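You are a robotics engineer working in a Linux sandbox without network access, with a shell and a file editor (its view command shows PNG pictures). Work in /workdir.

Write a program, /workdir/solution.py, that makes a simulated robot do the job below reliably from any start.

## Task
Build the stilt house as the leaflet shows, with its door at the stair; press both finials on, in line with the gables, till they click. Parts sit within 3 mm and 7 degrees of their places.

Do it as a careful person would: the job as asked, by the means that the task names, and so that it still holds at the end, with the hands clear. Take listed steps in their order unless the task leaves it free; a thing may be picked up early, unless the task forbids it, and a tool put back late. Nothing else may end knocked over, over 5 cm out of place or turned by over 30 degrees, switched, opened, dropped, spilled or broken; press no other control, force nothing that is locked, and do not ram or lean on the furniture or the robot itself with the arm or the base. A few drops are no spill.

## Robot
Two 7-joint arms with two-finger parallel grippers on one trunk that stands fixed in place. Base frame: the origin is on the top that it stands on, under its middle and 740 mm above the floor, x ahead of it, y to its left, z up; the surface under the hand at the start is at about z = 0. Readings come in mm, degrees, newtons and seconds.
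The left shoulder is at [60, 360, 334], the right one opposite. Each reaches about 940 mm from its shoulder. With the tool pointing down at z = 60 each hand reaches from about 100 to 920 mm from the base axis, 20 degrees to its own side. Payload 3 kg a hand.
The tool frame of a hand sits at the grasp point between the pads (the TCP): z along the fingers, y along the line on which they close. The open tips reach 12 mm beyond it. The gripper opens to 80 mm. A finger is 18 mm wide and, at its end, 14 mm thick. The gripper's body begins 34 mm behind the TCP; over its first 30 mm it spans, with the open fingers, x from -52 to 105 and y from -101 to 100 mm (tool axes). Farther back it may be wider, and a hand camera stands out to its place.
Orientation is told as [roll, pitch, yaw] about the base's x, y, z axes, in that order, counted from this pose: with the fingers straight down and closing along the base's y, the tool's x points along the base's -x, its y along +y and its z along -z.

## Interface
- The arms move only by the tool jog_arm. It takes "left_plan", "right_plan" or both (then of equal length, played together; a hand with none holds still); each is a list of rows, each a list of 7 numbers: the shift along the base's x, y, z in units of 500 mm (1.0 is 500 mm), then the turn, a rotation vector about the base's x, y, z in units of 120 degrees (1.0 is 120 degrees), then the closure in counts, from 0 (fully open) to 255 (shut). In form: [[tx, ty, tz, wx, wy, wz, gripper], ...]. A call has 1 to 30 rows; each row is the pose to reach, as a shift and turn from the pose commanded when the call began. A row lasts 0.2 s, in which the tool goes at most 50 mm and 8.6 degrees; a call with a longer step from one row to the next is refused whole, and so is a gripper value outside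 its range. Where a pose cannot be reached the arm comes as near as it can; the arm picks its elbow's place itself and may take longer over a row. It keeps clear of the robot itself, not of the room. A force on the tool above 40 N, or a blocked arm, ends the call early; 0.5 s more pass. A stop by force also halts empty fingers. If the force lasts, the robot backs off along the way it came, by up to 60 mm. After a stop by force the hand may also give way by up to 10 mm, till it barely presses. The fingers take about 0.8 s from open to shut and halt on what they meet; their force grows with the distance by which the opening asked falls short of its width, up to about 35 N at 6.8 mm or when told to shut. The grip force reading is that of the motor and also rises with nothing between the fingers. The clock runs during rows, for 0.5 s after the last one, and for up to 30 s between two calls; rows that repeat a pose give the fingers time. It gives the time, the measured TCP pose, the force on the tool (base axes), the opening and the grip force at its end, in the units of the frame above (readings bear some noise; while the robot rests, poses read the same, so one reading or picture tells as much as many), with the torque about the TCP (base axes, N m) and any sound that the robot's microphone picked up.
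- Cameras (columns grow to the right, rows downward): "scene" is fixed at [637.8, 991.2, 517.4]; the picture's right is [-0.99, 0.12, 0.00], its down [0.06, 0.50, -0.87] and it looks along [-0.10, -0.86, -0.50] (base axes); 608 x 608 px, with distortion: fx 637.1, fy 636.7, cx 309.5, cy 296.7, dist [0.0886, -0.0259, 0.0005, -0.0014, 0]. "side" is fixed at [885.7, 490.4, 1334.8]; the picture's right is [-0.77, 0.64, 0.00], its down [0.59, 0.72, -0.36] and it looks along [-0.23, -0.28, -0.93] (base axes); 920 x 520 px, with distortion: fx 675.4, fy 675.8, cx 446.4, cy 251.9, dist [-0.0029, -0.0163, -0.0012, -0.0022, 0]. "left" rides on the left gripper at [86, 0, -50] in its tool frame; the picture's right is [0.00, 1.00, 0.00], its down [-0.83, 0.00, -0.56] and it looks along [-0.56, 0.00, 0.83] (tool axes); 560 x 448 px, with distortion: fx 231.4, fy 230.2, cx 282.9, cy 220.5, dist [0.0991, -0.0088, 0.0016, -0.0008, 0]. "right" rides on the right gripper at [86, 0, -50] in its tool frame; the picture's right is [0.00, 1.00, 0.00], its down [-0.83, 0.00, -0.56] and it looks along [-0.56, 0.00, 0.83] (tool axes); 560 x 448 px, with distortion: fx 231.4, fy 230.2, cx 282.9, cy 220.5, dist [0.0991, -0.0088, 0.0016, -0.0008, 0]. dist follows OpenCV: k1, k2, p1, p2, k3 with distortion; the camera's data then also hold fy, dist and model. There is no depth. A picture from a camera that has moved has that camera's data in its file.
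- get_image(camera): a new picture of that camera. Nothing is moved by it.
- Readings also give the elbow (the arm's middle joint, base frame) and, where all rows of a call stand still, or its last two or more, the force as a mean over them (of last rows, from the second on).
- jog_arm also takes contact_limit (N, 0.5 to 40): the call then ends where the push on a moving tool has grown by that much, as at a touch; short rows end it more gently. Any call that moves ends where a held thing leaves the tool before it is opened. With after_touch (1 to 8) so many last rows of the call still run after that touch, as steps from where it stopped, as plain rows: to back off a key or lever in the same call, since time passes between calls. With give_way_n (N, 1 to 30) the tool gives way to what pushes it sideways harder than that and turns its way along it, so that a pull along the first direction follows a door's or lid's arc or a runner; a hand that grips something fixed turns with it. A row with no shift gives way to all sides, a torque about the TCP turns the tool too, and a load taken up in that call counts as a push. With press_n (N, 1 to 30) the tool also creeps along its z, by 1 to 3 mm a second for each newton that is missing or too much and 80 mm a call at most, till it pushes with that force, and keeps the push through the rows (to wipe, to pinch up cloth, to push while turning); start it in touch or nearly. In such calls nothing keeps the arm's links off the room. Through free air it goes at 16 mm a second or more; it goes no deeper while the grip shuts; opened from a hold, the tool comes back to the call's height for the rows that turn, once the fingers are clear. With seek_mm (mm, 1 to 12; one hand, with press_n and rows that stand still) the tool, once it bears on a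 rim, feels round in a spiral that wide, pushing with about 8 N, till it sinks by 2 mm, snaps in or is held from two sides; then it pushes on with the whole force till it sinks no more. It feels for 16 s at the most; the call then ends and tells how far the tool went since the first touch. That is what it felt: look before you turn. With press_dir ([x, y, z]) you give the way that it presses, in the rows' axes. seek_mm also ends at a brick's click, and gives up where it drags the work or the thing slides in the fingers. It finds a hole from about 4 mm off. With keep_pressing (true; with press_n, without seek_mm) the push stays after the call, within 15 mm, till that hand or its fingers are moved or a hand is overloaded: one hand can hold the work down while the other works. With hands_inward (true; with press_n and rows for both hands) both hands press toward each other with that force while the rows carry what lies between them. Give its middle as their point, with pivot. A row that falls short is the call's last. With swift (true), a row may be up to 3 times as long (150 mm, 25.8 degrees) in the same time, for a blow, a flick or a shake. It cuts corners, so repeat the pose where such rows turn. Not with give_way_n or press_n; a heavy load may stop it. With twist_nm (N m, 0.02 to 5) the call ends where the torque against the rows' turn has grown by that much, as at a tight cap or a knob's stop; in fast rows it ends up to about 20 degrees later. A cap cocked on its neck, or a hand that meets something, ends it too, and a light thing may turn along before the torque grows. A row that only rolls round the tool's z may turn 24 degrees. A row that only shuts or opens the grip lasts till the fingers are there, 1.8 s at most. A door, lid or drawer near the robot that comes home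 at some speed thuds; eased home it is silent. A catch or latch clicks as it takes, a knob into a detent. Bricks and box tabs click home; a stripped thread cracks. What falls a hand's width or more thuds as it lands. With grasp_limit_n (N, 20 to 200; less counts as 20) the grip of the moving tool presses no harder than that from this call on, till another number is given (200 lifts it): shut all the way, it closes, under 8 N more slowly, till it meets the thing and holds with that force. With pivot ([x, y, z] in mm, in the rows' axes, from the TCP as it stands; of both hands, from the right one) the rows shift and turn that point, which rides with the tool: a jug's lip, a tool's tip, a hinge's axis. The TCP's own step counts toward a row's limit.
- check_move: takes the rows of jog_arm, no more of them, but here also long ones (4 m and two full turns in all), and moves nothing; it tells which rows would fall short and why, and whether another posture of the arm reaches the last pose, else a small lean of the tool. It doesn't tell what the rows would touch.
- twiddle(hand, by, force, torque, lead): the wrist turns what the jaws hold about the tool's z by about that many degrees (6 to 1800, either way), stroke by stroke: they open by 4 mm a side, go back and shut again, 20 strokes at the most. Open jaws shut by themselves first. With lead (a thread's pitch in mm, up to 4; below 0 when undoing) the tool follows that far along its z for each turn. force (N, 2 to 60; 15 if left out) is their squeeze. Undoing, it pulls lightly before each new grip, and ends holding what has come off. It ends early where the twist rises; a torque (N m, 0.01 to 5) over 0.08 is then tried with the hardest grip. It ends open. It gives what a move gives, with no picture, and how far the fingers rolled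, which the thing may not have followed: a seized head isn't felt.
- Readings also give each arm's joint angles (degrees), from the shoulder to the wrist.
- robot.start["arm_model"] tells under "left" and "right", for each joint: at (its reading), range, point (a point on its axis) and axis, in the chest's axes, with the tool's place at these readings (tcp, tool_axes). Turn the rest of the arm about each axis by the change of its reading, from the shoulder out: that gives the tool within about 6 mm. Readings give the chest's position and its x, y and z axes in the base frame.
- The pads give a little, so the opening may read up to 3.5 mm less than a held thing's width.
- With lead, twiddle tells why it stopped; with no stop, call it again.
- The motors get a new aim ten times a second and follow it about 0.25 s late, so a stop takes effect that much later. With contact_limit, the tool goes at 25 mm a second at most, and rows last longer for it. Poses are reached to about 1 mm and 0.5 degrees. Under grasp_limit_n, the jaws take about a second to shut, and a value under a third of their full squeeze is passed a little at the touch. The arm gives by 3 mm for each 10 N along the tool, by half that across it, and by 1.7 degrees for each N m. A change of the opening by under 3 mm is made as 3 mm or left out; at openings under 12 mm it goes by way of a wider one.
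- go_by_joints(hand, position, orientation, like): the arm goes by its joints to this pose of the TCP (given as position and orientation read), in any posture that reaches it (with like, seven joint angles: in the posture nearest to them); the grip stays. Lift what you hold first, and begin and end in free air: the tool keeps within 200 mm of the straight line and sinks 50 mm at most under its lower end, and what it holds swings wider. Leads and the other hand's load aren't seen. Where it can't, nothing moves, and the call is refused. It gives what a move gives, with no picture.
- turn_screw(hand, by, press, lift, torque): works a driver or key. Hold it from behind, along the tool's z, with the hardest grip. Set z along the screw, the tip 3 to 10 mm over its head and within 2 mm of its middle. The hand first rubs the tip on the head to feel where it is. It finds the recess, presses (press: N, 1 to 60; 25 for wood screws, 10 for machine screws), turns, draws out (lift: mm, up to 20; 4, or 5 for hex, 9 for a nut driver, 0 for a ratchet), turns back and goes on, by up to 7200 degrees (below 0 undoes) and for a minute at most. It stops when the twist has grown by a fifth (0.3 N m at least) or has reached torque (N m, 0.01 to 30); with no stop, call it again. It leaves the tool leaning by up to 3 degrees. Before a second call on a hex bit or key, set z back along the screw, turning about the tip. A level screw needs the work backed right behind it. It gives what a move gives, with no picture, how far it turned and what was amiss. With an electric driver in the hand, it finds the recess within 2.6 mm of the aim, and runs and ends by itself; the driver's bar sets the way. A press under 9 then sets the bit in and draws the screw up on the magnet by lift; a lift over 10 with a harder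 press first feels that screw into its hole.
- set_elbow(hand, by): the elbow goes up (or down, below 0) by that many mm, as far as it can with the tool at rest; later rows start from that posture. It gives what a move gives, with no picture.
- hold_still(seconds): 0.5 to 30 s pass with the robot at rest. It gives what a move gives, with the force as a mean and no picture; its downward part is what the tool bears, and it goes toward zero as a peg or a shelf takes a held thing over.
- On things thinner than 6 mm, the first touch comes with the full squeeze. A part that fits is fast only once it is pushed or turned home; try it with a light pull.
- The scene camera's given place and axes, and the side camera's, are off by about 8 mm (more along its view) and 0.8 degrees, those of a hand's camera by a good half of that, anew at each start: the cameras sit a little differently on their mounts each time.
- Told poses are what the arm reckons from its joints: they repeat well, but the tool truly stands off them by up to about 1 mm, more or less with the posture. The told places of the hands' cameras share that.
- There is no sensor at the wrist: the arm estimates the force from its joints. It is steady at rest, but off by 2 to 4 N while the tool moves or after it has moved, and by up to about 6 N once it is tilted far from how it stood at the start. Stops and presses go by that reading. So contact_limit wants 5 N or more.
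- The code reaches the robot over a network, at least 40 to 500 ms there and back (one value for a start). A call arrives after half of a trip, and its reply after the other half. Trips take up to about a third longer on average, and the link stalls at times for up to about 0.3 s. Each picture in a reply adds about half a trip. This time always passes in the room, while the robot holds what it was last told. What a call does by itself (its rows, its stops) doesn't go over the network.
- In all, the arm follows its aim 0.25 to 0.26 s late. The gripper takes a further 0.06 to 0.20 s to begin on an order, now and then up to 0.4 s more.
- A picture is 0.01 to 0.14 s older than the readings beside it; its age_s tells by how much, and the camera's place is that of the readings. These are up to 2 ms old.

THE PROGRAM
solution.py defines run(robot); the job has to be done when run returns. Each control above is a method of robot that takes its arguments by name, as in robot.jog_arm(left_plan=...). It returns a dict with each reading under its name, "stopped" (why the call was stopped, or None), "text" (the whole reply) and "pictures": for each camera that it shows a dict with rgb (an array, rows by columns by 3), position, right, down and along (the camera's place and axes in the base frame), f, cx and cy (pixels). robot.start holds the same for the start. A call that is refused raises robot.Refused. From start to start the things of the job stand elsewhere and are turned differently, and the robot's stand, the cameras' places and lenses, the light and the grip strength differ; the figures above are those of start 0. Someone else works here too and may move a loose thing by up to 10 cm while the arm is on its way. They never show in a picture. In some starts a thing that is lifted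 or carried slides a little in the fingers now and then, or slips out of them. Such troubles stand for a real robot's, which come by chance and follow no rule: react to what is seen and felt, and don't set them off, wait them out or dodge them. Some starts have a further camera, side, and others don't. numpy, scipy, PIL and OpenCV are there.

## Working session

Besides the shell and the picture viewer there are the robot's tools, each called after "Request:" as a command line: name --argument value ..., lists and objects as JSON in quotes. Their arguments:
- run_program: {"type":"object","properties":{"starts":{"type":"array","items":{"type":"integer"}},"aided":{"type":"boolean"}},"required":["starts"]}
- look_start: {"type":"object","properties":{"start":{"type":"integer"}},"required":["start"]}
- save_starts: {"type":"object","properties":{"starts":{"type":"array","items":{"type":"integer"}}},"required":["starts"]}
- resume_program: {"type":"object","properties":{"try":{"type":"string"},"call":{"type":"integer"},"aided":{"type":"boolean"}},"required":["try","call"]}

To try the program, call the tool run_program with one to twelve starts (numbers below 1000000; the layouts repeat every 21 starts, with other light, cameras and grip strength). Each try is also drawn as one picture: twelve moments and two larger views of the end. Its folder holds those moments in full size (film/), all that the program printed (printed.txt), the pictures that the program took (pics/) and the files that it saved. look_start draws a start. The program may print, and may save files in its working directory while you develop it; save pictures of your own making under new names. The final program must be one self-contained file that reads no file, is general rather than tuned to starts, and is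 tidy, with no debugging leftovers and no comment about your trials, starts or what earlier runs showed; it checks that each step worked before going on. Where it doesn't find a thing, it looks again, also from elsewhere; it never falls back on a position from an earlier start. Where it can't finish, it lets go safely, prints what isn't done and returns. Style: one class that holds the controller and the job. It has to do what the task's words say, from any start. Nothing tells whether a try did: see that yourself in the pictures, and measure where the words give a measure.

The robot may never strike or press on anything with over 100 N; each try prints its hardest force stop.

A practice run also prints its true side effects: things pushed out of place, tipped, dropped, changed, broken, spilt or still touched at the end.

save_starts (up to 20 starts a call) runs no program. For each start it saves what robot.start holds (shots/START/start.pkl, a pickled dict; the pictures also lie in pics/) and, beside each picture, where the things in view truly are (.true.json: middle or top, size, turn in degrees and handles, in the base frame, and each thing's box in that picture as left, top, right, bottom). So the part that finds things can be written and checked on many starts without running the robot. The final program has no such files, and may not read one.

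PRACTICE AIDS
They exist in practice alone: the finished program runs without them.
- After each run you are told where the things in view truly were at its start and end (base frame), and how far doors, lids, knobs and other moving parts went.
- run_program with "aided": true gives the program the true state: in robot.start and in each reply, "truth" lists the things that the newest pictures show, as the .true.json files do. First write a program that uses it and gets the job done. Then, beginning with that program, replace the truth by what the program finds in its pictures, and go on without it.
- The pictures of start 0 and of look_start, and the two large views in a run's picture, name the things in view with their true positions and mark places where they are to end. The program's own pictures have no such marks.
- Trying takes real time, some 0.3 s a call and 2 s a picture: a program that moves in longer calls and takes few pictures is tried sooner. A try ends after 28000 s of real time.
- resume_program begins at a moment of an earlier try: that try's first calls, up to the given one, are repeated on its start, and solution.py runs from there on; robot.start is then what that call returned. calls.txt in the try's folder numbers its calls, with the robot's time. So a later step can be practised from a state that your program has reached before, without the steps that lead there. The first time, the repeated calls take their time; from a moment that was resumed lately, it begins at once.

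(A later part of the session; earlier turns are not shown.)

Request:
run_program --starts '[0]' --aided true

```text
start 0: the program ran to its end; ended at 63 s after 18 calls; force stops 0; side effects: none; picture: runs/015_start0/film.png
truly, at the start (base frame, mm): garden board middle [557.0, 97.0, 9.0], turned -162.0 degrees; stilt middle [592.0, -245.0, 42.0], turned 90.0 degrees; stilt middle [544.0, -245.0, 42.0], turned 90.0 degrees; stilt middle [496.0, -245.0, 42.0], turned 90.0 degrees; stilt middle [448.0, -245.0, 42.0], turned 90.0 degrees; house floor middle [618.0, 347.0, 18.0], turned 59.0 degrees; window wall middle [558.0, -110.0, 37.0], turned 90.0 degrees; door wall middle [613.0, -110.0, 37.0], turned 90.0 degrees; gable middle [503.0, -110.0, 58.0], turned 90.0 degrees; gable middle [448.0, -110.0, 58.0], turned 90.0 degrees; tiled stair middle [703.0, 481.0, 29.0], turned 53.0 degrees; model jar middle [622.0, 570.0, 17.0], turned -62.0 degrees; house roof middle [447.0, 314.0, 45.0], turned 90.0 degrees; crossed finial middle [426.0, 436.0, 8.0], turned -115.0 degrees; crossed finial middle [316.0, 353.0, 8.0], turned 172.0 degrees; leaflet middle [224.0, 53.0, 133.0], turned 102.0 degrees
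truly, at the end (base frame, mm): garden board middle [557.0, 97.0, 9.0], turned -162.0 degrees; stilt middle [592.0, -245.0, 42.0], turned 90.0 degrees; stilt middle [544.0, -245.0, 42.0], turned 90.0 degrees; stilt middle [496.0, -245.0, 42.0], turned 90.0 degrees; stilt middle [448.0, -245.0, 42.0], turned 90.0 degrees; house floor middle [618.0, 347.0, 18.0], turned 59.0 degrees; window wall middle [558.0, -110.0, 37.0], turned 90.0 degrees; door wall middle [613.0, -110.0, 37.0], turned 90.0 degrees; gable middle [503.0, -110.0, 58.0], turned 90.0 degrees; gable middle [448.0, -110.0, 58.0], turned 90.0 degrees; tiled stair middle [703.0, 481.0, 29.0], turned 53.0 degrees; model jar middle [622.0, 570.0, 17.0], turned -62.0 degrees; house roof middle [447.0, 314.0, 45.0], turned 90.0 degrees; crossed finial middle [426.0, 436.0, 8.0], turned -115.0 degrees; crossed finial middle [316.0, 353.0, 8.0], turned 172.0 degrees
[ 40.   0.   0. 115.   0.  65.   0.] -> [ 25.   0.  15. 115.   0.  65.  -0.] dev 10 / 10 sink 0 dt 2.5
[-75.   0.   0. 115.   0.  65.   0.] -> [-49.   0. -26. 115.  -0.  65.  -0.] dev 255 / 255 sink 0 dt 4.8
[  0.   0.   0. 115.   0.  65.   0.] -> [-10.   0.  10. 115.   0.  65.   0.] dev 114 / 114 sink 0 dt 2.6
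[ 40.   0.   0. 115.   0.  65.   0.] -> [ 11.  -0.  28. 115.   0.  65.  -0.] dev 33 / 33 sink 0 dt 3.2
[-67.   0.   0. 115.   0.  65.   0.] -> [-40.  -0. -27. 115.  -0.  65.   0.] dev 223 / 223 sink 0 dt 4.1
[  0.   0.   0. 115.   0.  65.   0.] -> [ -6.   0.   5. 115.  -0.  65.  -0.] dev 91 / 91 sink 0 dt 3.0
[ 40.   0.   0. 115.   0.  65.   0.] -> [ 15.   0.  25. 115.   0.  65.  -0.] dev 33 / 33 sink 0 dt 3.1
[-60.   0.   0. 115.   0.  65.   0.] -> [-34.   0. -26. 115.   0.  65.  -0.] dev 198 / 198 sink 0 dt 3.4
[  0.   0.   0. 115.   0.  65.   0.] -> [ -3.  -0.   3. 115.   0.  65.  -0.] dev 74 / 74 sink 0 dt 2.9
[ 40.   0.   0. 115.   0.  65.   0.] -> [ 17.  -0.  23. 115.  -0.  65.  -0.] dev 33 / 33 sink 0 dt 3.0
[-50.   0.   0. 115.   0.  65.   0.] -> [-27.   0. -23. 115.  -0.  65.   0.] dev 162 / 162 sink 0 dt 3.1
[  0.   0.   0. 115.   0.  65.   0.] -> [ -2.   0.   2. 115.  -0.  66.   0.] dev 52 / 52 sink 0 dt 2.7
[ 40.   0.   0. 115.   0.  65.   0.] -> [ 18.  -0.  22. 115.   0.  65.  -0.] dev 33 / 33 sink 0 dt 3.0
[  0. -10.   0. 115.   0.  75. 110.] -> [ -0. -10.   0. 115.   0.  75. 110.] dev 34 / 34 sink 0 dt 4.5
[   0.  -10.    0.  115.    0.   75. -200.] -> [   1.  -10.   -1.  115.   -0.   75. -200.] dev 0 / 0 sink 0 dt 8.4
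[   0.  -10.    0.  115.    0.  130. -200.] -> [   2.  -10.   -2.  115.   -0.  130. -200.] dev 25 / 25 sink 18 dt 2.4
[   0.  -30.    0.  140.    0.   20. -100.] -> [   0.  -30.   -0.  140.   -0.   20. -100.] dev 83 / 83 sink 44 dt 3.8
END clock 63 cpu 1 real 40 calls 18
```

```bash
cd /workdir/dev
python - <<'E'
from ed import *
method('p4','jog','''
    def note_move(self, arm, reply):
        """Takes in the reply to a move. Tells whether the move went to its end."""
        self.note_readings(reply)
        self.clicked |= "click" in reply["text"]
        if arm.load and arm.opening < arm.width - 3.5:
            self.lose(arm.load, "has left the fingers")
        return not reply["stopped"] and "out of reach" not in reply["text"]

    def jog(self, arm, poses, **options):
        """Leads a tool through poses. Tells whether it went to their end without a stop."""
        for first in range(0, len(poses), 20):
            plan = {f"{arm.name}_plan": self.rows(arm, poses[first:first + 20])}
            if not self.note_move(arm, self.robot.jog_arm(**plan, **options)):
                return False
        return True

    def change_posture(self, arm, joints):
        """Brings an arm into another posture, with its tool where it is."""
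        turn = Rotation.from_matrix((arm.told @ self.TOOL_DOWN)[:3, :3])
        try:
            return self.note_move(arm, self.robot.go_by_joints(
                hand=arm.name, position=arm.told[:3, 3].tolist(),
                orientation=turn.as_euler("xyz", degrees=True).tolist(), like=joints.tolist()))
        except self.robot.Refused:
            return False
''')
method('p7','stance','''
    @staticmethod
    def leeway(arm, joints):
        """How far the joint nearest to a limit is from it."""
        return abs(arm.limits - joints[:, None]).min()

    def stance(self, arm, tool, **changes):
        """An arm as it would stand with its tool at a pose, or None if it does not reach it."""
        shift, turn = self.difference(arm.tool, tool)
        joints = self.solve(arm, tool, arm.joints, 15) if norm(shift) < 200 and norm(turn) < 20 else None
        if joints is None or self.leeway(arm, joints) < 3:
            joints = self.posture_for(arm, tool)
            if joints is None or self.leeway(arm, joints) < 4 or not 12 < joints[6] - arm.limits[6, 0] < 316:
                return None
        return self.changed(arm, tool=tool, joints=joints, **changes)
''')
sub('p7',"            if joints is None:\n                return None\n            stances.append","            if joints is None or self.leeway(arm, joints) < min(2.5, self.leeway(arm, arm.joints)):\n                return None\n            stances.append")
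method('p7','route','''
    def righted(self, stance):
        """A stance in the plain posture, if it has drifted from that and has room to go back."""
        joints = self.posture_for(stance, stance.tool)
        if joints is None or stance.tool[2, 3] < 160 or not 20 < abs(joints - stance.joints).max() < 100:
            return stance
        for passing in np.linspace(stance.joints, joints, 6):
            tool = self.chain(stance, passing)[0]
            if self.gap(self.changed(stance, tool=tool, joints=passing)) < self.TRAVEL_GAP + 6:
                return stance
        return self.changed(stance, joints=joints)

    def route(self, arm, goal, onward):
        """A clear way to a pose that lets the arm go on to another, or None.

        The way is a list of legs: the posture in which each begins, and its poses a row apart.
        """
        slack = min(self.gap(arm) - 1, self.TRAVEL_GAP)
        for corners in self.ways(arm, goal):
            stance, legs = arm, []
            for corner in corners:
                if np.allclose(stance.tool, corner, atol=0.01):
                    continue
                start, twist = self.righted(stance), self.twist(stance.tool, corner)
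                leg = (self.follow(start, self.arc(arm, start.tool, corner, twist)) or
                       self.follow(start, self.arc(arm, start.tool, corner,
                                                   twist - 360 * np.sign(twist))))
                if not leg or any(self.gap(each) < min(
                        self.TRAVEL_GAP - 3, slack + 0.2 * norm(each.tool - arm.tool)) for each in leg):
                    break
                if start is stance and legs:
                    legs[-1][1].extend(each.tool for each in [start] + leg)
                else:
                    legs.append((None if start is stance else start.joints, [each.tool for each in leg]))
                stance = leg[-1]
            else:
                last = self.follow(stance, self.line(goal, onward))
                if last and self.link_gap(last[-1], self.standing()) > 5:
                    return legs
        return None
''')
method('p7','try_travel','''
    def try_travel(self, arm, goal, onward=None):
        legs = self.route(arm, goal, goal if onward is None else onward)
        return legs is not None and all(
            (joints is None or self.change_posture(arm, joints)) and self.jog(arm, poses)
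            for joints, poses in legs)
''')
method('p7','travel','''
    def travel(self, arm, access):
        """Takes a tool to the top of an access, after sending the other arm aside if need be."""
        for aside in (None, self.other(arm), arm):
            if aside:
                self.park(aside)
            if self.try_travel(arm, access.top.tool, access.low.tool):
                return
        raise RuntimeError(f"the {arm.name} hand finds no way")
''')
sub('p91',"self.travel(plan.arm, plan.pick.top.tool)","self.travel(plan.arm, plan.pick)")
sub('p91',"self.travel(arm, plan.place.top.tool)","self.travel(arm, plan.place)")
sub('p91',"self.travel(arm, self.way_in(thing, seat, twin).top.tool)","self.travel(arm, self.way_in(thing, seat, twin))")
sub('/workdir/dev/fake.py',"    b.jog=jog\n","""    b.jog=jog
    def cp(arm,j): arm.joints=j; b.rowcount+=13; b.resets+=1; return True
    b.change_posture=cp; b.resets=0
    park=b.park; b.parks=0
    def pk(arm): b.parks+=1; park(arm)
    b.park=pk
""")
sub('/workdir/dev/fake.py',"{b.rowcount*.2:.0f}s'","{b.rowcount*.2:.0f}s r{b.resets} p{b.parks}'")
E
cat > ff.sh <<'E'
#!/bin/bash
cd /workdir/dev; export OMP_NUM_THREADS=1 OPENBLAS_NUM_THREADS=1
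echo ${@:-$(seq 0 20)} | tr ' ' '\n' | timeout 560 xargs -P2 -n1 python fake.py 2>&1 | sort -n
E
chmod +x ff.sh; ./ff.sh | sed -E 's/(door|gabl|wind) [lr] [0-9/]+ c[0-9]+( g[6-8])? v[0-9]+\/[0-9]{3}; //g'
```

```text
0 3s 92s r2 p0 stil r 0/0 c14; FAIL the stilt has slid too far in the fingers
1 12s 240s r5 p2 FAIL the left hand finds no way
2 16s 355s r4 p2 jar l 20/20 c48 g5 v151/79; stai l 30/30 c85 g4 v270/58; fini l 40/50 c94 g7 v171/76; fini l 0/0 c5; fini l 40/50 c94 v171/77; fini l 0/0 c3
3 20s 463s r16 p5 jar l 20/20 c45 g5 v164/36; stai l 0/0 c7 g8 v152/25 ASIDE; stai l 30/30 c88 g4 v269/118; fini l 30/60 c93 v178/74; fini l 0/0 c0; fini l 40/50 c96 g7 v169/77; fini l 0/0 c1
4 22s 426s r11 p4 jar l 40/40 c114 g2 v151/39; stai l 40/40 c115 g3 v168/72; fini l 20/70 c111 g5 v210/93; fini l 0/0 c3; fini l 40/50 c96 g7 v169/81; fini l 0/0 c2
5 21s 430s r13 p6 jar l 20/20 c45 g5 v164/53; stai l 30/30 c86 g4 v269/118; fini l 40/50 c91 v172/79; fini l 0/0 c0; fini l 40/50 c98 g7 v169/80; fini l 0/0 c1
6 24s 355s r10 p6 jar l 0/0 c2 v228/100 ASIDE; jar l 20/20 c43 g5 v165/101; stai l 30/30 c84 g4 v269/59; fini l 40/50 c95 v169/66; fini l 0/0 c3; FAIL the left hand finds no way
7 20s 466s r15 p7 jar l 20/20 c46 g5 v164/57; stai l 30/30 c85 g4 v269/119; fini l 20/70 c96 v211/88; fini l 0/0 c1; fini l 20/70 c97 v211/74; fini l 0/0 c1
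8 19s 361s r11 p2 jar l 20/20 c44 g5 v164/116; stai l 30/30 c81 g4 v269/78; fini l 40/50 c91 v172/78; fini l 0/0 c1; FAIL no grip is found for the finial
9 18s 403s r8 p5 jar l 20/20 c47 g5 v164/48; stai l 30/30 c85 g4 v269/124; fini l 40/50 c98 g6 v169/78; fini l 0/0 c1; fini l 40/50 c91 v172/77; fini l 0/0 c0
10 27s 426s r9 p3 jar l 20/20 c51 g5 v164/66; stai l 0/0 c1 v355/0 ASIDE; stai l 40/40 c116 g3 v169/102; fini l 10/10 c17 v248/69 ASIDE; fini l 20/70 c112 g5 v211/93; fini l 0/0 c3; !arms 2; !arms 2; !arms 2; FAIL no grip is found for the finial
11 26s 431s r11 p4 stil r 0/0 c23 g8 v152/83; jar l 20/20 c44 g5 v164/72; stai l 20/20 c34 v329/48 ASIDE; stai l 40/40 c115 g3 v169/101; fini l 10/80 c103 v221/90; fini l 0/0 c3; fini l 40/50 c99 g6 v169/83; fini l 0/0 c5
12 22s 442s r13 p4 jar l 20/20 c42 g5 v164/103; stai l 40/40 c117 g3 v169/87; fini l 40/50 c91 v172/76; fini l 0/0 c0; fini l 10/10 c17 v248/36 ASIDE; fini l 20/70 c96 v211/0; fini l 0/0 c0
13 17s 371s r11 p1 jar l 20/20 c45 g5 v164/55; stai l 40/40 c112 g3 v168/115; fini l 40/50 c96 g7 v169/80; fini l 0/0 c1; FAIL no grip is found for the finial
14 65s 435s r8 p3 jar l 20/20 c52 g5 v164/54; stai l 40/40 c67 v275/0 ASIDE; stai l 40/40 c126 g3 v169/105; fini l 20/70 c98 v210/66; fini l 0/0 c3; fini l 40/50 c96 g7 v169/86; fini l 0/0 c2
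15 23s 399s r7 p5 jar l 40/40 c114 g2 v151/56; stai l 40/40 c113 g3 v169/88; fini l 40/50 c94 g7 v169/83; fini l 0/0 c5; fini l 40/50 c92 v172/64; fini l 0/0 c3
16 130s 218s r4 p0 FAIL no grip is found for the jar
17 23s 415s r8 p3 jar l 20/20 c43 g5 v164/79; stai l 10/10 c23 g7 v341/112 ASIDE; stai l 40/40 c118 g3 v169/25; fini l 40/50 c95 g7 v169/83; fini l 0/0 c2; fini l 20/70 c131 g5 v183/85; fini l 0/0 c2
18 24s 451s r13 p6 jar l 20/20 c46 g5 v164/72; stai l 40/40 c116 g3 v169/100; fini l 20/70 c120 g5 v182/80; fini l 0/0 c2; fini l 10/80 c110 v175/83; fini l 0/0 c3
19 15s 282s r7 p4 gabl l 10/10 c71 g2 v118/178; FAIL the left hand finds no way
20 20s 427s r11 p5 jar l 20/20 c46 g5 v163/52; stai l 40/40 c113 g3 v168/114; fini l 40/50 c90 v172/85; fini l 0/0 c0; fini l 40/50 c96 g7 v169/76; fini l 0/0 c1
```

```bash
cd /workdir/dev; cat > dbg.py <<'E'
from fake import *
s=int(sys.argv[1]); b=layout(s); log=[]; faked(b,log)
def parts(a):
    T=b.standing(); return 'hand %.0f link %.0f arms %.0f load %s'%(b.hand_gap(a.tool,a.opening,T),b.link_gap(a,T),b.gap_between(a,b.other(a)),a.load and round(b.load_gap(a.load.shape,a.tool@a.grasp,T)))
def P(t): return f'{t[:3,3].round()} lean {b.lean(t,(0,0,-1)):.0f} tw {b.twist(b.TOOL_DOWN,t):.0f}'
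try: b.build()
except RuntimeError as e:
    print(e); tb=e.__traceback__
    while tb.tb_next: tb=tb.tb_next
    L=tb.tb_frame.f_locals; fn=tb.tb_frame.f_code.co_name
    for a in b.arms.values(): print(a.name,P(a.tool),a.joints.round(),parts(a))
    if fn=='travel':
        acc=L['access']; a=L['arm']
        for st in(acc.top,acc.low): print(' goal',P(st.tool),st.joints.round(),parts(b.changed(a,tool=st.tool,joints=st.joints)))
        for corners in b.ways(a,acc.top.tool):
            st=a; out=''
            for c in corners:
                if np.allclose(st.tool,c,atol=.01): continue
                st=b.righted(st); tw=b.twist(st.tool,c); leg=b.follow(st,b.arc(a,st.tool,c,tw)) or b.follow(st,b.arc(a,st.tool,c,tw-360*np.sign(tw)))
                if not leg: out+=f' unreach {P(c)}'; break
                w=min(leg,key=b.gap); st=leg[-1]
                if b.gap(w)<11: out+=' '+parts(w); break
            else: out+=f' arrived {st.joints.round()} {b.follow(st,b.line(st.tool,acc.low.tool)) is not None}'
            print('  ',out)
    if fn=='way_in':
        t=L['thing']; a=b.holder(t); g=L['seat'].base.pose@L['seat'].pose@L['twin']; tool=g@inv(a.grasp); print(P(tool),b.posture_for(a,tool),b.solve(a,tool,a.joints,15),b.room_at(t,g,NS(pose=a.grasp,width=a.width),(3,5,8),.5))
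    if fn=='choose':
        for t in L['things']:
            print(t.kind,b.middle(t),b.twist(np.eye(4),t.pose),'board',b.board.pose[:2,3],b.twist(np.eye(4),b.board.pose),'spots',b.free_spots(t)[:9:3],[(x.kind,b.middle(x)[:2].round()) for x in b.things if norm(b.middle(x)-b.middle(t))<230])
            out=[]
            for g in b.grasps(t.shape):
                if b.lean(t.pose@inv(g.pose),(0,0,-1))<65:
                    c,o=b.room_at(t,t.pose,g,(4,7,10),2)
                    if o: out.append((round(b.lean(t.pose@inv(g.pose),(0,0,-1))),*[b.access(a,t,t.pose,g,o) is not None for a in b.arms.values()]))
            print(' picks',len(out),[o for o in out if o[1] or o[2]][:20])
E
for s in 0 1 6 8 13 19; do echo "--- $s"; python dbg.py $s; done 2>&1 | cut -c1-330
```

```text
--- 0
the stilt has slid too far in the fingers
left [650. 248. 136.] lean 44 tw -110 [  -9.   34.   10.  104.   39.   66. -134.] hand 25 link 192 arms 384 load None
right [ 448. -245.   96.] lean 0 tw -0 [ 18.   6.  -1. 155.   0.  19.  16.] hand 25 link 83 arms 384 load 25
[516.  82.  56.] lean 0 tw -72 [ 44.08  38.12  -0.   107.16   0.    34.72 116.08] [ 49.51  38.29  -5.55 107.1    6.01  34.88 112.21] (0.0, 28)
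--- 1
the left hand finds no way
left [480. 440. 320.] lean 0 tw 0 [ -6. -20.  -5. 142.  -2.  58.  -9.] hand 25 link 418 arms 495 load None
right [ 480. -440.  320.] lean 0 tw 0 [-36. -22.  24. 142.  10.  59. -19.] hand 25 link 418 arms 495 load None
 goal [323. 387.  55.] lean 20 tw -50 [  -8.    4.    8.  168.  107.   15. -156.] hand 17 link 41 arms 519 load None
 goal [323. 387.  25.] lean 20 tw -50 [  -8.   12.    5.  163.  118.   17. -170.] hand 10 link 43 arms 531 load None
    unreach [323. 387.  55.] lean 20 tw -50
    unreach [323. 387. 170.] lean 20 tw -50
    unreach [323. 387. 240.] lean 20 tw -50
    unreach [323. 387. 310.] lean 20 tw -50
    unreach [323. 387.  55.] lean 20 tw -50
    hand 0 link 191 arms 517 load None
    hand 0 link 191 arms 517 load None
    unreach [323. 387.  55.] lean 20 tw -50
    unreach [323. 387. 170.] lean 20 tw -50
    unreach [323. 387.  55.] lean 20 tw -50
    unreach [323. 387. 240.] lean 20 tw -50
    unreach [323. 387.  55.] lean 20 tw -50
    unreach [323. 387. 310.] lean 20 tw -50
    unreach [323. 387.  55.] lean 20 tw -50
    unreach [323. 387.  55.] lean 20 tw -50
--- 6
the left hand finds no way
left [480. 440. 320.] lean 0 tw -0 [  7. -21. -17. 142.  -7.  59.  -5.] hand 25 link 418 arms 371 load None
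right [464. -95. 256.] lean 44 tw 50 [ -69.   18.  105.  135.  156.   -8. -178.] hand 25 link 312 arms 371 load None
 goal [424.  17.  48.] lean 30 tw -169 [ 80.  30. -36. 136. -68.  10. -52.] hand 21 link 37 arms 16 load None
 goal [424.  17.  18.] lean 30 tw -169 [ 81.  36. -38. 134. -71.   6. -46.] hand 8 link 34 arms 15 load None
    hand 2 link 62 arms -6 load None
    hand 25 link 75 arms -46 load None
    hand 25 link 94 arms -66 load None
    hand 25 link 144 arms -34 load None
    hand 25 link 468 arms -31 load None
    hand 3 link 44 arms -0 load None
    hand 3 link 44 arms -0 load None
    hand 11 link 124 arms -54 load None
    hand 11 link 124 arms -54 load None
    hand 25 link 174 arms -37 load None
    hand 25 link 174 arms -37 load None
    hand 25 link 408 arms -21 load None
    hand 25 link 408 arms -21 load None
    hand 25 link 488 arms -2 load None
    hand 25 link 488 arms -2 load None
--- 8
no grip is found for the finial
left [634. 132. 256.] lean 0 tw -37 [ -9.  19.  34. 108. -13.  56.  -7.] hand 23 link 354 arms 47 load None
right [690. -24. 345.] lean 28 tw 110 [ 10.  30.  15.  78.  22.  72. -94.] hand 25 link 426 arms 47 load None
finial [279. 351.   8.] 109.0 board [581. 100.] -127.00000000000001 spots [array([550., 360.]), array([470., 320.]), array([510., 400.])] [('finial', array([279., 351.]))]
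 picks 4 []
--- 13
no grip is found for the finial
left [486.  39. 256.] lean 0 tw -2 [ 20.   3.  17. 127.  -1.  50.  36.] hand 23 link 354 arms 61 load None
right [ 359. -112.  294.] lean 44 tw 50 [ 49. -34.   4. 170.  73.  -0. -70.] hand 25 link 325 arms 61 load None
finial [249. 334.   8.] 151.0 board [511.  95.] 88.0 spots [array([550., 320.]), array([590., 320.]), array([470., 320.])] [('finial', array([249., 334.]))]
 picks 0 []
--- 19
the left hand finds no way
left [480. 440. 320.] lean 0 tw -0 [ -6. -20.  -5. 142.  -2.  58.  -9.] hand 25 link 418 arms 519 load None
right [ 480. -440.  320.] lean 0 tw -0 [-25. -20.  13. 142.   5.  58. -15.] hand 25 link 418 arms 519 load None
 goal [165. 576.  55.] lean 20 tw 15 [ -63.    2.    5.  171.  119.   15. -161.] hand 17 link 144 arms 547 load None
 goal [165. 576.  25.] lean 20 tw 15 [ -63.   11.    2.  166.  129.   18. -174.] hand 10 link 114 arms 594 load None
    unreach [165. 576.  55.] lean 20 tw 15
    unreach [165. 576. 170.] lean 20 tw 15
    unreach [165. 576. 240.] lean 20 tw 15
    unreach [165. 576. 310.] lean 20 tw 15
    unreach [165. 576.  55.] lean 20 tw 15
    hand 9 link 148 arms 570 load None
    hand 9 link 148 arms 570 load None
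    unreach [165. 576.  55.] lean 20 tw 15
    unreach [165. 576. 170.] lean 20 tw 15
    unreach [165. 576.  55.] lean 20 tw 15
    unreach [165. 576. 240.] lean 20 tw 15
    unreach [165. 576.  55.] lean 20 tw 15
    unreach [165. 576. 310.] lean 20 tw 15
    unreach [165. 576.  55.] lean 20 tw 15
    unreach [165. 576.  55.] lean 20 tw 15
```

```bash
cd /workdir/dev; python - <<'E'
from ed import *
method('p7','gap','''
    def gap_to_things(self, arm, things):
        """How far an arm with its hand and load is from things."""
        gaps = [self.hand_gap(arm.tool, arm.opening, things), self.link_gap(arm, things)]
        if arm.load:
            gaps.append(self.load_gap(arm.load.shape, arm.tool @ arm.grasp, things))
        return min(gaps)

    def gap(self, arm):
        """How far an arm with its hand and load is from all else."""
        return min(self.gap_to_things(arm, self.standing()), self.gap_between(arm, self.other(arm)))
''')
method('p7','stance','''
    def stance(self, arm, tool, **changes):
        """An arm as it would stand with its tool at a pose, or None if it does not reach it."""
        shift, turn = self.difference(arm.tool, tool)
        near = norm(shift) < 120 and norm(turn) < 20
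        joints = self.solve(arm, tool, arm.joints, 15) if near else None
        if joints is None or self.leeway(arm, joints) < 3:
            joints = self.posture_for(arm, tool)
            if joints is None or self.leeway(arm, joints) < 5:
                return None
        return self.changed(arm, tool=tool, joints=joints, **changes)
''')
s=open('/workdir/src/p7_room.py').read(); a=s.index('    def upright')
s=s[:a]+'''    def porches(self, stance):
        """Poses by way of which a tool may come or go: straight above, or upright and well out."""
        tool, shoulder = stance.tool, stance.points[0, :2]
        out = tool[:2, 3] - shoulder
        place = (*(shoulder + self.unit(out) * np.clip(norm(out), 400, 600)), tool[2, 3])
        upright = self.pose(place, (0, 0, self.twist(self.TOOL_DOWN, tool))) @ self.TOOL_DOWN
        for height in (170, 240, 310, 390):
            above, beside = (self.raised(pose, max(0, height - pose[2, 3])) for pose in (tool, upright))
            yield from ([above], [above, beside], [beside])

    def leg(self, start, corners, gap):
        """Stances a row apart on a way through corners that stays clear by a measure, or None."""
        stances, slack = [start], gap(start) - 1
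        for corner in corners:
            last, twist = stances[-1], self.twist(stances[-1].tool, corner)
            if np.allclose(last.tool, corner, atol=0.01):
                continue
            way = (self.follow(last, self.arc(last, last.tool, corner, twist)) or
                   self.follow(last, self.arc(last, last.tool, corner, twist - 360 * np.sign(twist))))
            if not way or any(gap(each) < min(self.TRAVEL_GAP - 3, slack + 0.2 * norm(each.tool - start.tool))
                              for each in way):
                return None
            stances += way + way[-1:]
        return stances

    def may_swing(self, stance, joints):
        """Whether an arm has room to change into another posture with its tool where it is."""
        count = int(abs(joints - stance.joints).max() / 8) + 2
        for passing in np.linspace(stance.joints, joints, count):
            tool = self.chain(stance, passing)[0]
            if (norm((tool - stance.tool)[:, 3]) > 120 or
                    self.gap(self.changed(stance, tool=tool, joints=passing)) < self.TRAVEL_GAP + 6):
                return False
        return stance.tool[2, 3] > 160

    def crossing(self, leaving, coming):
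        """The legs that join a way out to a way in, which is given from its end; or None."""
        here, there = leaving[-1], coming[-1]
        plain = self.posture_for(here, here.tool)
        for joints in (here.joints, plain):
            if joints is None or (joints is plain and not self.may_swing(here, plain)):
                continue
            middle = self.leg(self.changed(here, joints=joints), [there.tool], self.gap)
            if not middle:
                continue
            legs = [leaving + middle] if joints is not plain else [leaving, middle]
            drift = abs(middle[-1].joints - there.joints).max()
            if drift > 15 and self.may_swing(middle[-1], there.joints):
                return legs + [coming[::-1]]
            rest = self.follow(middle[-1], [each.tool for each in coming[::-1]])
            if drift < 30 and rest and self.leeway(here, rest[-1].joints) > 0.7 * min(
                    20, self.leeway(here, coming[0].joints)):
                return legs[:-1] + [legs[-1] + rest]
        return None

    def route(self, arm, goal):
        """A clear way to a stance, as legs of stances with a change of posture between; or None."""
        ends = (arm, self.changed(arm, tool=goal.tool, joints=goal.joints))
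        porches = [[[]] + list(self.porches(end)) for end in ends]
        way = functools.cache(lambda end, k: self.leg(ends[end], porches[end][k], self.gap))
        pairs = itertools.product(*(range(len(each)) for each in porches))
        pairs = sorted(pairs, key=lambda pair: max(pair) + 2 * abs(pair[0] - pair[1]))
        usable = ((way(0, out), way(1, back)) for out, back in pairs if way(0, out) and way(1, back))
        return next(filter(None, itertools.starmap(self.crossing, itertools.islice(usable, 25))), None)

    def try_travel(self, arm, goal):
        """Takes an arm to a stance if there is a clear way. Tells whether it got there."""
        legs = goal and self.route(arm, goal)
        return bool(legs) and all(
            (leg is legs[0] or self.change_posture(arm, leg[0].joints))
            and self.jog(arm, self.without_rest(arm, [each.tool for each in leg])) for leg in legs)

    @staticmethod
    def without_rest(arm, poses):
        """Poses without those at their start where the tool already is."""
        return list(itertools.dropwhile(lambda pose: np.allclose(pose, arm.tool, atol=0.01), poses))

    def park(self, arm):
        """Takes an arm up and out to its own side."""
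        side = np.sign(arm.points[0, 1])
        return any(self.try_travel(arm, self.stance(arm, self.pose((x, side * y, 320)) @ self.TOOL_DOWN))
                   for x, y in ((480, 440), (420, 540), (560, 380)))

    def travel(self, arm, goal):
        """Takes an arm to a stance, after sending the other arm aside if need be."""
        for aside in (None, self.other(arm), arm, self.other(arm)):
            if aside:
                self.park(aside)
            if self.try_travel(arm, goal):
                return
        raise RuntimeError(f"the {arm.name} hand finds no way")
'''
open('/workdir/src/p7_room.py','w').write(s)
sub('p0',"import heapq\n","import functools\nimport heapq\n")
sub('p91',"self.travel(plan.arm, plan.pick)","self.travel(plan.arm, plan.pick.top)")
sub('p91',"self.travel(arm, plan.place)","self.travel(arm, plan.place.top)")
sub('p91',"        self.travel(arm, self.way_in(thing, seat, twin))\n","")
sub('p92',"        self.insert(plan.arm","        self.travel(plan.arm, plan.place.top)\n        self.insert(plan.arm")
method('p91','put_down','''
    def put_down(self, plan, pose):
        """Sets a held part down on the table."""
        arm, thing = plan.arm, plan.arm.load
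        self.travel(arm, plan.place.top)
        self.measure_load(arm, [self.look(arm)])
        access = self.way_in(thing, pose)
        self.lower(arm, self.raised(pose, -2), 8)
        self.release(arm, access)
        thing.pose = pose
''')
method('p91','way_in','''
    def way_in(self, thing, goal):
        """The stances for setting a held part down at a pose."""
        plan = self.plan_move(thing, [goal])
        if not plan:
            raise RuntimeError(f"the {thing.kind} has slid too far in the fingers")
        return plan.place
''')
sub('p91',"self.post_watcher(thing, self.way_in(thing, seat, twin), seat.entry + 7)","self.post_watcher(thing, self.way_in(thing, seat.base.pose @ seat.pose @ twin), seat.entry + 7)")
sub('p91',"            access, goal = self.way_in(thing, seat, twin), seat.base.pose @ seat.pose @ twin\n","            goal = seat.base.pose @ seat.pose @ twin\n            access = self.way_in(thing, goal)\n")
method('p90','look_from','''
    def look_from(self, arm, target, distance, heading, dip):
        """A view of a point from there, or None if the hand does not get there."""
        stance = self.stance(arm, self.view_pose(target, distance, heading, dip))
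        return self.look(arm) if self.try_travel(arm, stance) else None
''')
sub('p8',"posts.append((worth * (1.5 if stance is watcher else 1), stance.tool))","posts.append((worth * (1.5 if stance is watcher else 1), stance))")
sub('p8',"""        for _, tool in sorted(posts, key=lambda post: -post[0])[:8]:
            if self.try_travel(watcher, tool):""","""        for _, stance in sorted(posts, key=lambda post: -post[0])[:8]:
            if self.try_travel(watcher, stance):""")
sub('p8',"""            if (stance and min(self.gap_between""","""            if (stance and abs(stance.joints[4]) < 110 and min(self.gap_between""")
sub('p8',"""        return Record(low=stance, top=way[-1], rise=rise)
""","""        gap = functools.partial(self.gap_to_things, things=things)
        if not any(self.leg(way[-1], corners, gap) for corners in self.porches(way[-1])):
            return None
        return Record(low=stance, top=way[-1], rise=rise)
""")
method('p8','plan_move','''
    def plan_move(self, thing, goals, grasps=None, dearest=np.inf, known=None):
        """An arm, a grip and one of the goals that suit each other, with room to spare, or None.

        The cheapest options are checked first for room, which adds to their cost, then for reach.
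        What is worked out on the way is kept in known.
        """
        options = list(self.move_options(thing, goals, grasps or self.grasps(thing.shape)))
        held, known = self.holder(thing) is not None, {} if known is None else known

        def once(key, method, *arguments):
            if key not in known:
                known[key] = method(*arguments)
            return known[key]

        queue = [(cost, number, None) for number, (cost, *_) in enumerate(options)]
        heapq.heapify(queue)
        while queue and queue[0][0] < dearest:
            cost, number, openings = heapq.heappop(queue)
            _, arm, grasp, index = options[number]
            ends, found = [(goals[index], (3, 5, 8)), (thing.pose, (4, 7, 10))][:2 - held], []
            for pose, slacks in ends:
                key = slacks, (pose @ inv(grasp.pose) + 0.013).round(1).tobytes()
                if openings is None:
                    found.append(once(key, self.room_at, thing, pose, grasp, slacks, 0.5 if held else 2))
                    cost += found[-1][0]
                else:
                    found.append(once((key, arm.name), self.access, arm, thing, pose, grasp,
                                      openings[len(found)]))
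                if cost == np.inf or not found[-1]:
                    break
            else:
                if openings is not None:
                    return Record(arm=arm, grasp=grasp, index=index, cost=cost,
                                  pick=found[-1], place=found[0])
                heapq.heappush(queue, (cost, number, [opening for _, opening in found]))
        return None
''')
method('p8','free_spots','''
    def free_spots(self, thing):
        """A few spots on the table with room about them for a part, the handiest first."""
        spots = np.mgrid[330:720:30, -300:600:30].reshape(2, -1).T.astype(float)
        spots = spots[(spots @ self.table[:, :2].T + self.table[:, 2]).max(axis=1) < 15]
        others = np.vstack([self.carry(each.pose, each.shape.cloud.T[::5])[:, :2]
                            for each in self.standing(thing)])
        room = cdist(spots, others).min(axis=1) - thing.shape.radius
        from_house = norm(spots - self.board.pose[:2, 3], axis=1) - thing.shape.radius
        costs = (0.2 * abs(spots[:, 0] - 540) + 0.05 * abs(spots[:, 1] - 350)
                 - np.minimum(room, 80) - 0.7 * np.minimum(from_house, 290))
        best = []
        for spot in spots[room > 10][np.argsort(costs[room > 10])]:
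            if len(best) < 3 and all(norm(spot - other) > 70 for other in best):
                best.append(spot)
        return best

    def lying_poses(self, thing, spot, rests):
        """A part at a spot in each of these rests, turned every way."""
        poses = [self.spun(yaw) @ rest for rest in rests for yaw in range(0, 360, 30)]
        return [self.moved(pose, (*(spot - self.carry(pose, thing.shape.middle)[:2]), 0)) for pose in poses]

    @contextlib.contextmanager
    def supposing(self, thing, pose):
        """Takes a part to lie at another pose for a while."""
        holder, start, thing.pose = self.holder(thing), thing.pose, pose
        if holder:
            holder.load = None
        yield
        thing.pose = start
        if holder:
            holder.load = thing
''')
method('p8','plan_detour','''
    def plan_aside(self, thing, suits=lambda: True):
        """A move that lays a part at a free spot where it suits, with its pose there; or None."""
        known = {}
        for spot in self.free_spots(thing):
            poses = self.lying_poses(thing, spot, self.first_rests(thing.kind))
            while poses and (plan := self.plan_move(thing, poses, known=known)):
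                plan.pose = poses.pop(plan.index)
                with self.supposing(thing, plan.pose):
                    if suits():
                        return plan
        return None
''')
sub('p0',"import functools\n","import contextlib\nimport functools\n")
sub('p2',"""pinches=[((0, 0, z), axis, 16, (3, 6, 9, 12))
                                                    for z in (9, 11) for axis in np.eye(3)[:2]])""","""pinches=[((0, 0, z), axis, 16, (3, 6, 9, 12))
                                                    for z in (9, 11) for axis in np.eye(3)[:2]]
                               + [((0, 0, 17), (0, 0, 1), 34, (6, 9, 12))])""")
sub('p8',"cost = back + 0.3 * norm(np.subtract(point, first))","cost = back + 0.3 * norm(np.subtract(point, first)) + 2 * (width - usual)")
sub('p8',"first = shape.pinches[0][0]","first, _, usual, _ = shape.pinches[0]")
sub('p2',"""for y, z in ((8, 36), (0, 28), (16, 46))])""","""for y, z in ((8, 36), (0, 28), (16, 46))]
                               + [((0, 0, 10), (0, 1, 0), 54, (10, 16))])""")
method('p92','choose','''
    def lay_aside(self, thing, plan):
        if not self.holder(thing):
            self.pick(thing, plan)
        self.put_down(plan, plan.pose)

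    def make_way(self, thing, goals):
        """Lays a part elsewhere, or one that hinders it, so that it can be brought to a goal."""
        known = {}

        def handy(known=None):
            return self.plan_move(thing, goals, dearest=self.FAIR_COST, known=known)

        if plan := self.plan_aside(thing, lambda: handy(known)):
            return self.lay_aside(thing, plan)
        if self.holder(thing):
            return None
        places = np.array([self.middle(thing), goals[0][:3, 3]])
        loose = [each for each in self.without(self.things, [thing, *self.house()])
                 if each.kind in ("floor", "jar", "stair", "roof", "finial")]
        for other in sorted(loose, key=lambda each: cdist([self.middle(each)], places).min()
                            - each.shape.radius)[:2]:
            with self.supposing(other, self.pose((0, 0, -1000))):
                known = {}
                helps = handy(known) or self.plan_aside(thing, lambda: handy(known))
            if helps and (plan := self.plan_aside(other)):
                return self.lay_aside(other, plan)
        return None

    def choose(self, seat):
        """A part for a seat and a plan for it, after making way for it if need be."""
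        for dearest in (self.FAIR_COST, self.FAIR_COST, self.FAIR_COST, np.inf):
            things = [thing for thing in self.of_kind(seat.kind) if not thing.seat]
            things = [thing for thing in things if self.holder(thing)] or things
            things.sort(key=lambda thing: -thing.pose[0, 3])
            for thing in things:
                if plan := self.plan_move(thing, self.goals(seat), dearest=dearest):
                    return thing, plan
            self.make_way(things[0], self.goals(seat))
        raise RuntimeError(f"no grip is found for the {seat.kind}")
''')
sub('/workdir/dev/fake.py',"def p(arm,pose): pd(arm,pose)","def p(plan,pose): pd(plan,pose)")
E
./ff.sh | sed -E 's/(door|gabl|wind) [lr] [0-9/]+ c[0-9]+( g[6-8])? v[0-9]+\/[0-9]{3}; //g; s/fini l 0\/0 c[0-9](; |$)//g'
```

```text
0 8s 120s r4 p3 stil r 0/0 c14; FAIL the right hand finds no way
1 11s 205s r4 p3 FAIL the left hand finds no way
2 8s 116s r5 p3 stil r 0/0 c22; FAIL the right hand finds no way
3 10s 165s r5 p3 FAIL the left hand finds no way
4 32s 497s r16 p4 jar l 20/20 c52 g5 v163/69; stai l 40/40 c115 g3 v168/92; !arms -7; !arms -7; fini l 20/70 c111 g5 v210/93; !arms -4; !arms -4; !arms -30; !arms -30; !arms -29; !arms -29; !arms -29; !arms -3; fini l 40/50 c96 g7 v169/81; 
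5 11s 207s r6 p3 !arms -4; !arms -4; FAIL the left hand finds no way
6 7s 107s r2 p3 FAIL the right hand finds no way
7 38s 506s r20 p7 jar l 20/20 c46 g5 v164/60; stai l 30/30 c85 g4 v269/119; fini l 20/70 c96 v211/88; !arms -4; !arms -4; !arms -4; !arms -4; !arms -4; fini l 20/70 c97 v211/74; 
8 13s 250s r7 p3 FAIL the left hand finds no way
9 8s 178s r5 p3 FAIL the right hand finds no way
10 95s 474s r19 p2 jar l 20/20 c43 g5 v164/58; stai l 0/0 c1 v355/56 ASIDE; stai l 40/40 c116 g3 v169/102; fini l 10/10 c17 v248/65 ASIDE; fini l 20/70 c112 g5 v211/93; !arms 2; !arms 2; !arms 2; FAIL no grip is found for the finial
11 12s 226s r6 p3 stil r 0/0 c23 g8 v152/83; !arms -37; !arms -37; gabl r 0/0 c20; FAIL the right hand finds no way
12 12s 222s r8 p3 FAIL the left hand finds no way
13 20s 245s r5 p5 gabl l 0/0 c18; FAIL the left hand finds no way
14 12s 237s r10 p3 gabl r 0/0 c19; FAIL the right hand finds no way
15 32s 451s r13 p3 jar l 40/40 c114 g2 v151/59; stai l 40/40 c113 g3 v169/88; fini l 40/50 c94 g7 v169/83; fini l 40/50 c92 v172/64; 
16 8s 110s r3 p3 stil r 0/0 c15; FAIL the right hand finds no way
17 34s 435s r15 p4 jar l 20/20 c43 g5 v164/63; stai l 10/10 c23 g7 v341/97 ASIDE; stai l 30/30 c84 g4 v269/54; fini l 40/50 c95 g7 v169/83; fini l 20/70 c131 g5; FAIL the left hand finds no way
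18 15s 251s r8 p3 !arms -37; !arms -37; gabl r 0/0 c17; FAIL the right hand finds no way
19 13s 198s r7 p3 !arms -23; !arms -23; FAIL the left hand finds no way
20 19s 245s r3 p5 gabl l 0/0 c19; FAIL the left hand finds no way
```

```bash
cd /workdir/dev; python - <<'E'
from ed import *
sub('p7',"        porches = [[[]]","        if self.gap(ends[1]) < 8:\n            return None\n        porches = [[[]]")
s=open('dbg.py').read(); a=s.index("    if fn=='travel'"); b=s.index("    if fn=='way_in'")
s=s[:a]+'''    if fn=='travel':
        a=L['arm']; g=L['goal']; g=b.changed(a,tool=g.tool,joints=g.joints); print(' goal',P(g.tool),g.joints.round(),parts(g))
        W=[[b.leg(e,c,b.gap) for c in [[]]+list(b.porches(e))] for e in(a,g)]
        print([''.join('x' if l else '.' for l in w) for w in W])
        for k in range(13):
            if W[0][k] and W[1][k]:
                h,t=W[0][k][-1],W[1][k][-1]; m=b.leg(h,[t.tool],b.gap); f=b.leg(h,[t.tool],lambda e:99)
                print(k,'there',t.joints.round(),'mid',m and m[-1].joints.round(),'free',f and parts(min(f,key=b.gap)),m and b.may_swing(m[-1],t.joints))
'''+s[b:]
open('dbg.py','w').write(s)
E
for s in 0 1 3 6; do echo "--- $s"; python dbg.py $s | head -12; done 2>&1 | cut -c1-230
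```

```text
--- 0
the right hand finds no way
left [480. 440. 320.] lean 0 tw 0 [-11. -20.   0. 142.   0.  58. -11.] hand 25 link 418 arms 536 load None
right [ 480. -440.  320.] lean 0 tw 0 [-11. -20.   0. 142.   0.  58. -11.] hand 25 link 418 arms 536 load 25
 goal [516.  82.  96.] lean 0 tw -72 [ 51.  34.  -7. 108.   6.  39. 112.] hand 25 link 160 arms 191 load 25
['xxxxxxxxxxxxx', 'xxxxxxxxxxxxx']
0 there [ 51.  34.  -7. 108.   6.  39. 112.] mid None free None None
1 there [ 52.  26.  -8. 108.   5.  46. 113.] mid None free None None
2 there [ 52.  21.  -9. 116.   5.  43. 113.] mid None free None None
3 there [ 53.  21.  -9. 116.   5.  43. 113.] mid None free None None
4 there [ 52.  20.  -9. 105.   4.  55. 114.] mid None free None None
5 there [ 53.  15.  -9. 114.   3.  52. 114.] mid None free None None
6 there [ 53.  15.  -9. 114.   3.  52. 114.] mid None free None None
--- 1
the left hand finds no way
left [480. 440. 320.] lean 0 tw 0 [-18. -20.   7. 142.   3.  58. -13.] hand 25 link 418 arms 545 load None
right [ 480. -440.  320.] lean 0 tw 0 [  1. -20. -11. 142.  -5.  58.  -7.] hand 25 link 418 arms 545 load None
 goal [ 503. -110.  136.] lean 0 tw 90 [  10.   39.   40.  104.  -33.   49. -203.] hand 18 link 184 arms 147 load None
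['xxxxxxxxxxxxx', 'xxxx.........']
0 there [  10.   39.   40.  104.  -33.   49. -203.] mid [  15.   37.   35.  104.  -28.   48. -206.] free hand 18 link 183 arms 147 load None False
1 there [   9.   36.   43.  104.  -30.   52. -205.] mid None free None None
2 there [   4.   29.   46.  115.  -28.   48. -205.] mid None free None None
3 there [   4.   29.   46.  115.  -28.   48. -205.] mid None free None None
--- 3
the left hand finds no way
left [480. 440. 320.] lean 0 tw 0 [  3. -20. -13. 142.  -5.  58.  -7.] hand 25 link 418 arms 569 load None
right [ 480. -440.  320.] lean 0 tw 0 [ -6. -20.  -4. 142.  -2.  58.  -9.] hand 25 link 418 arms 569 load None
 goal [558. -15.  88.] lean 0 tw 90 [ 59.  36. -23. 110.  21.  39. 113.] hand 14 link 186 arms 236 load None
['xxxxxxxxxxxxx', 'xx...........']
0 there [ 59.  36. -23. 110.  21.  39. 113.] mid None free None None
1 there [ 62.  27. -27. 110.  16.  47. 116.] mid None free None None
--- 6
the right hand finds no way
left [480. 440. 320.] lean 0 tw 0 [-21. -20.  10. 142.   4.  58. -14.] hand 25 link 418 arms 537 load None
right [ 480. -440.  320.] lean 0 tw 0 [  0. -20. -10. 142.  -4.  58.  -7.] hand 25 link 418 arms 537 load 25
 goal [543.  69.  96.] lean 10 tw -79 [ 71.  43. -32. 100.  17.  50. 113.] hand 25 link 161 arms 167 load 25
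['xxxxxxxxxxxxx', 'xxxxxxxxxxxxx']
0 there [ 71.  43. -32. 100.  17.  50. 113.] mid None free None None
1 there [ 74.  36. -35. 100.  13.  56. 114.] mid None free None None
2 there [ 74.  25. -34. 115.  19.  45. 108.] mid None free None None
3 there [ 73.  25. -33. 116.  19.  45. 108.] mid None free None None
4 there [ 75.  30. -38.  97.  10.  64. 115.] mid None free None None
5 there [ 77.  18. -38. 113.  14.  53. 111.] mid None free None None
6 there [ 76.  18. -37. 113.  13.  53. 112.] mid None free None None
```

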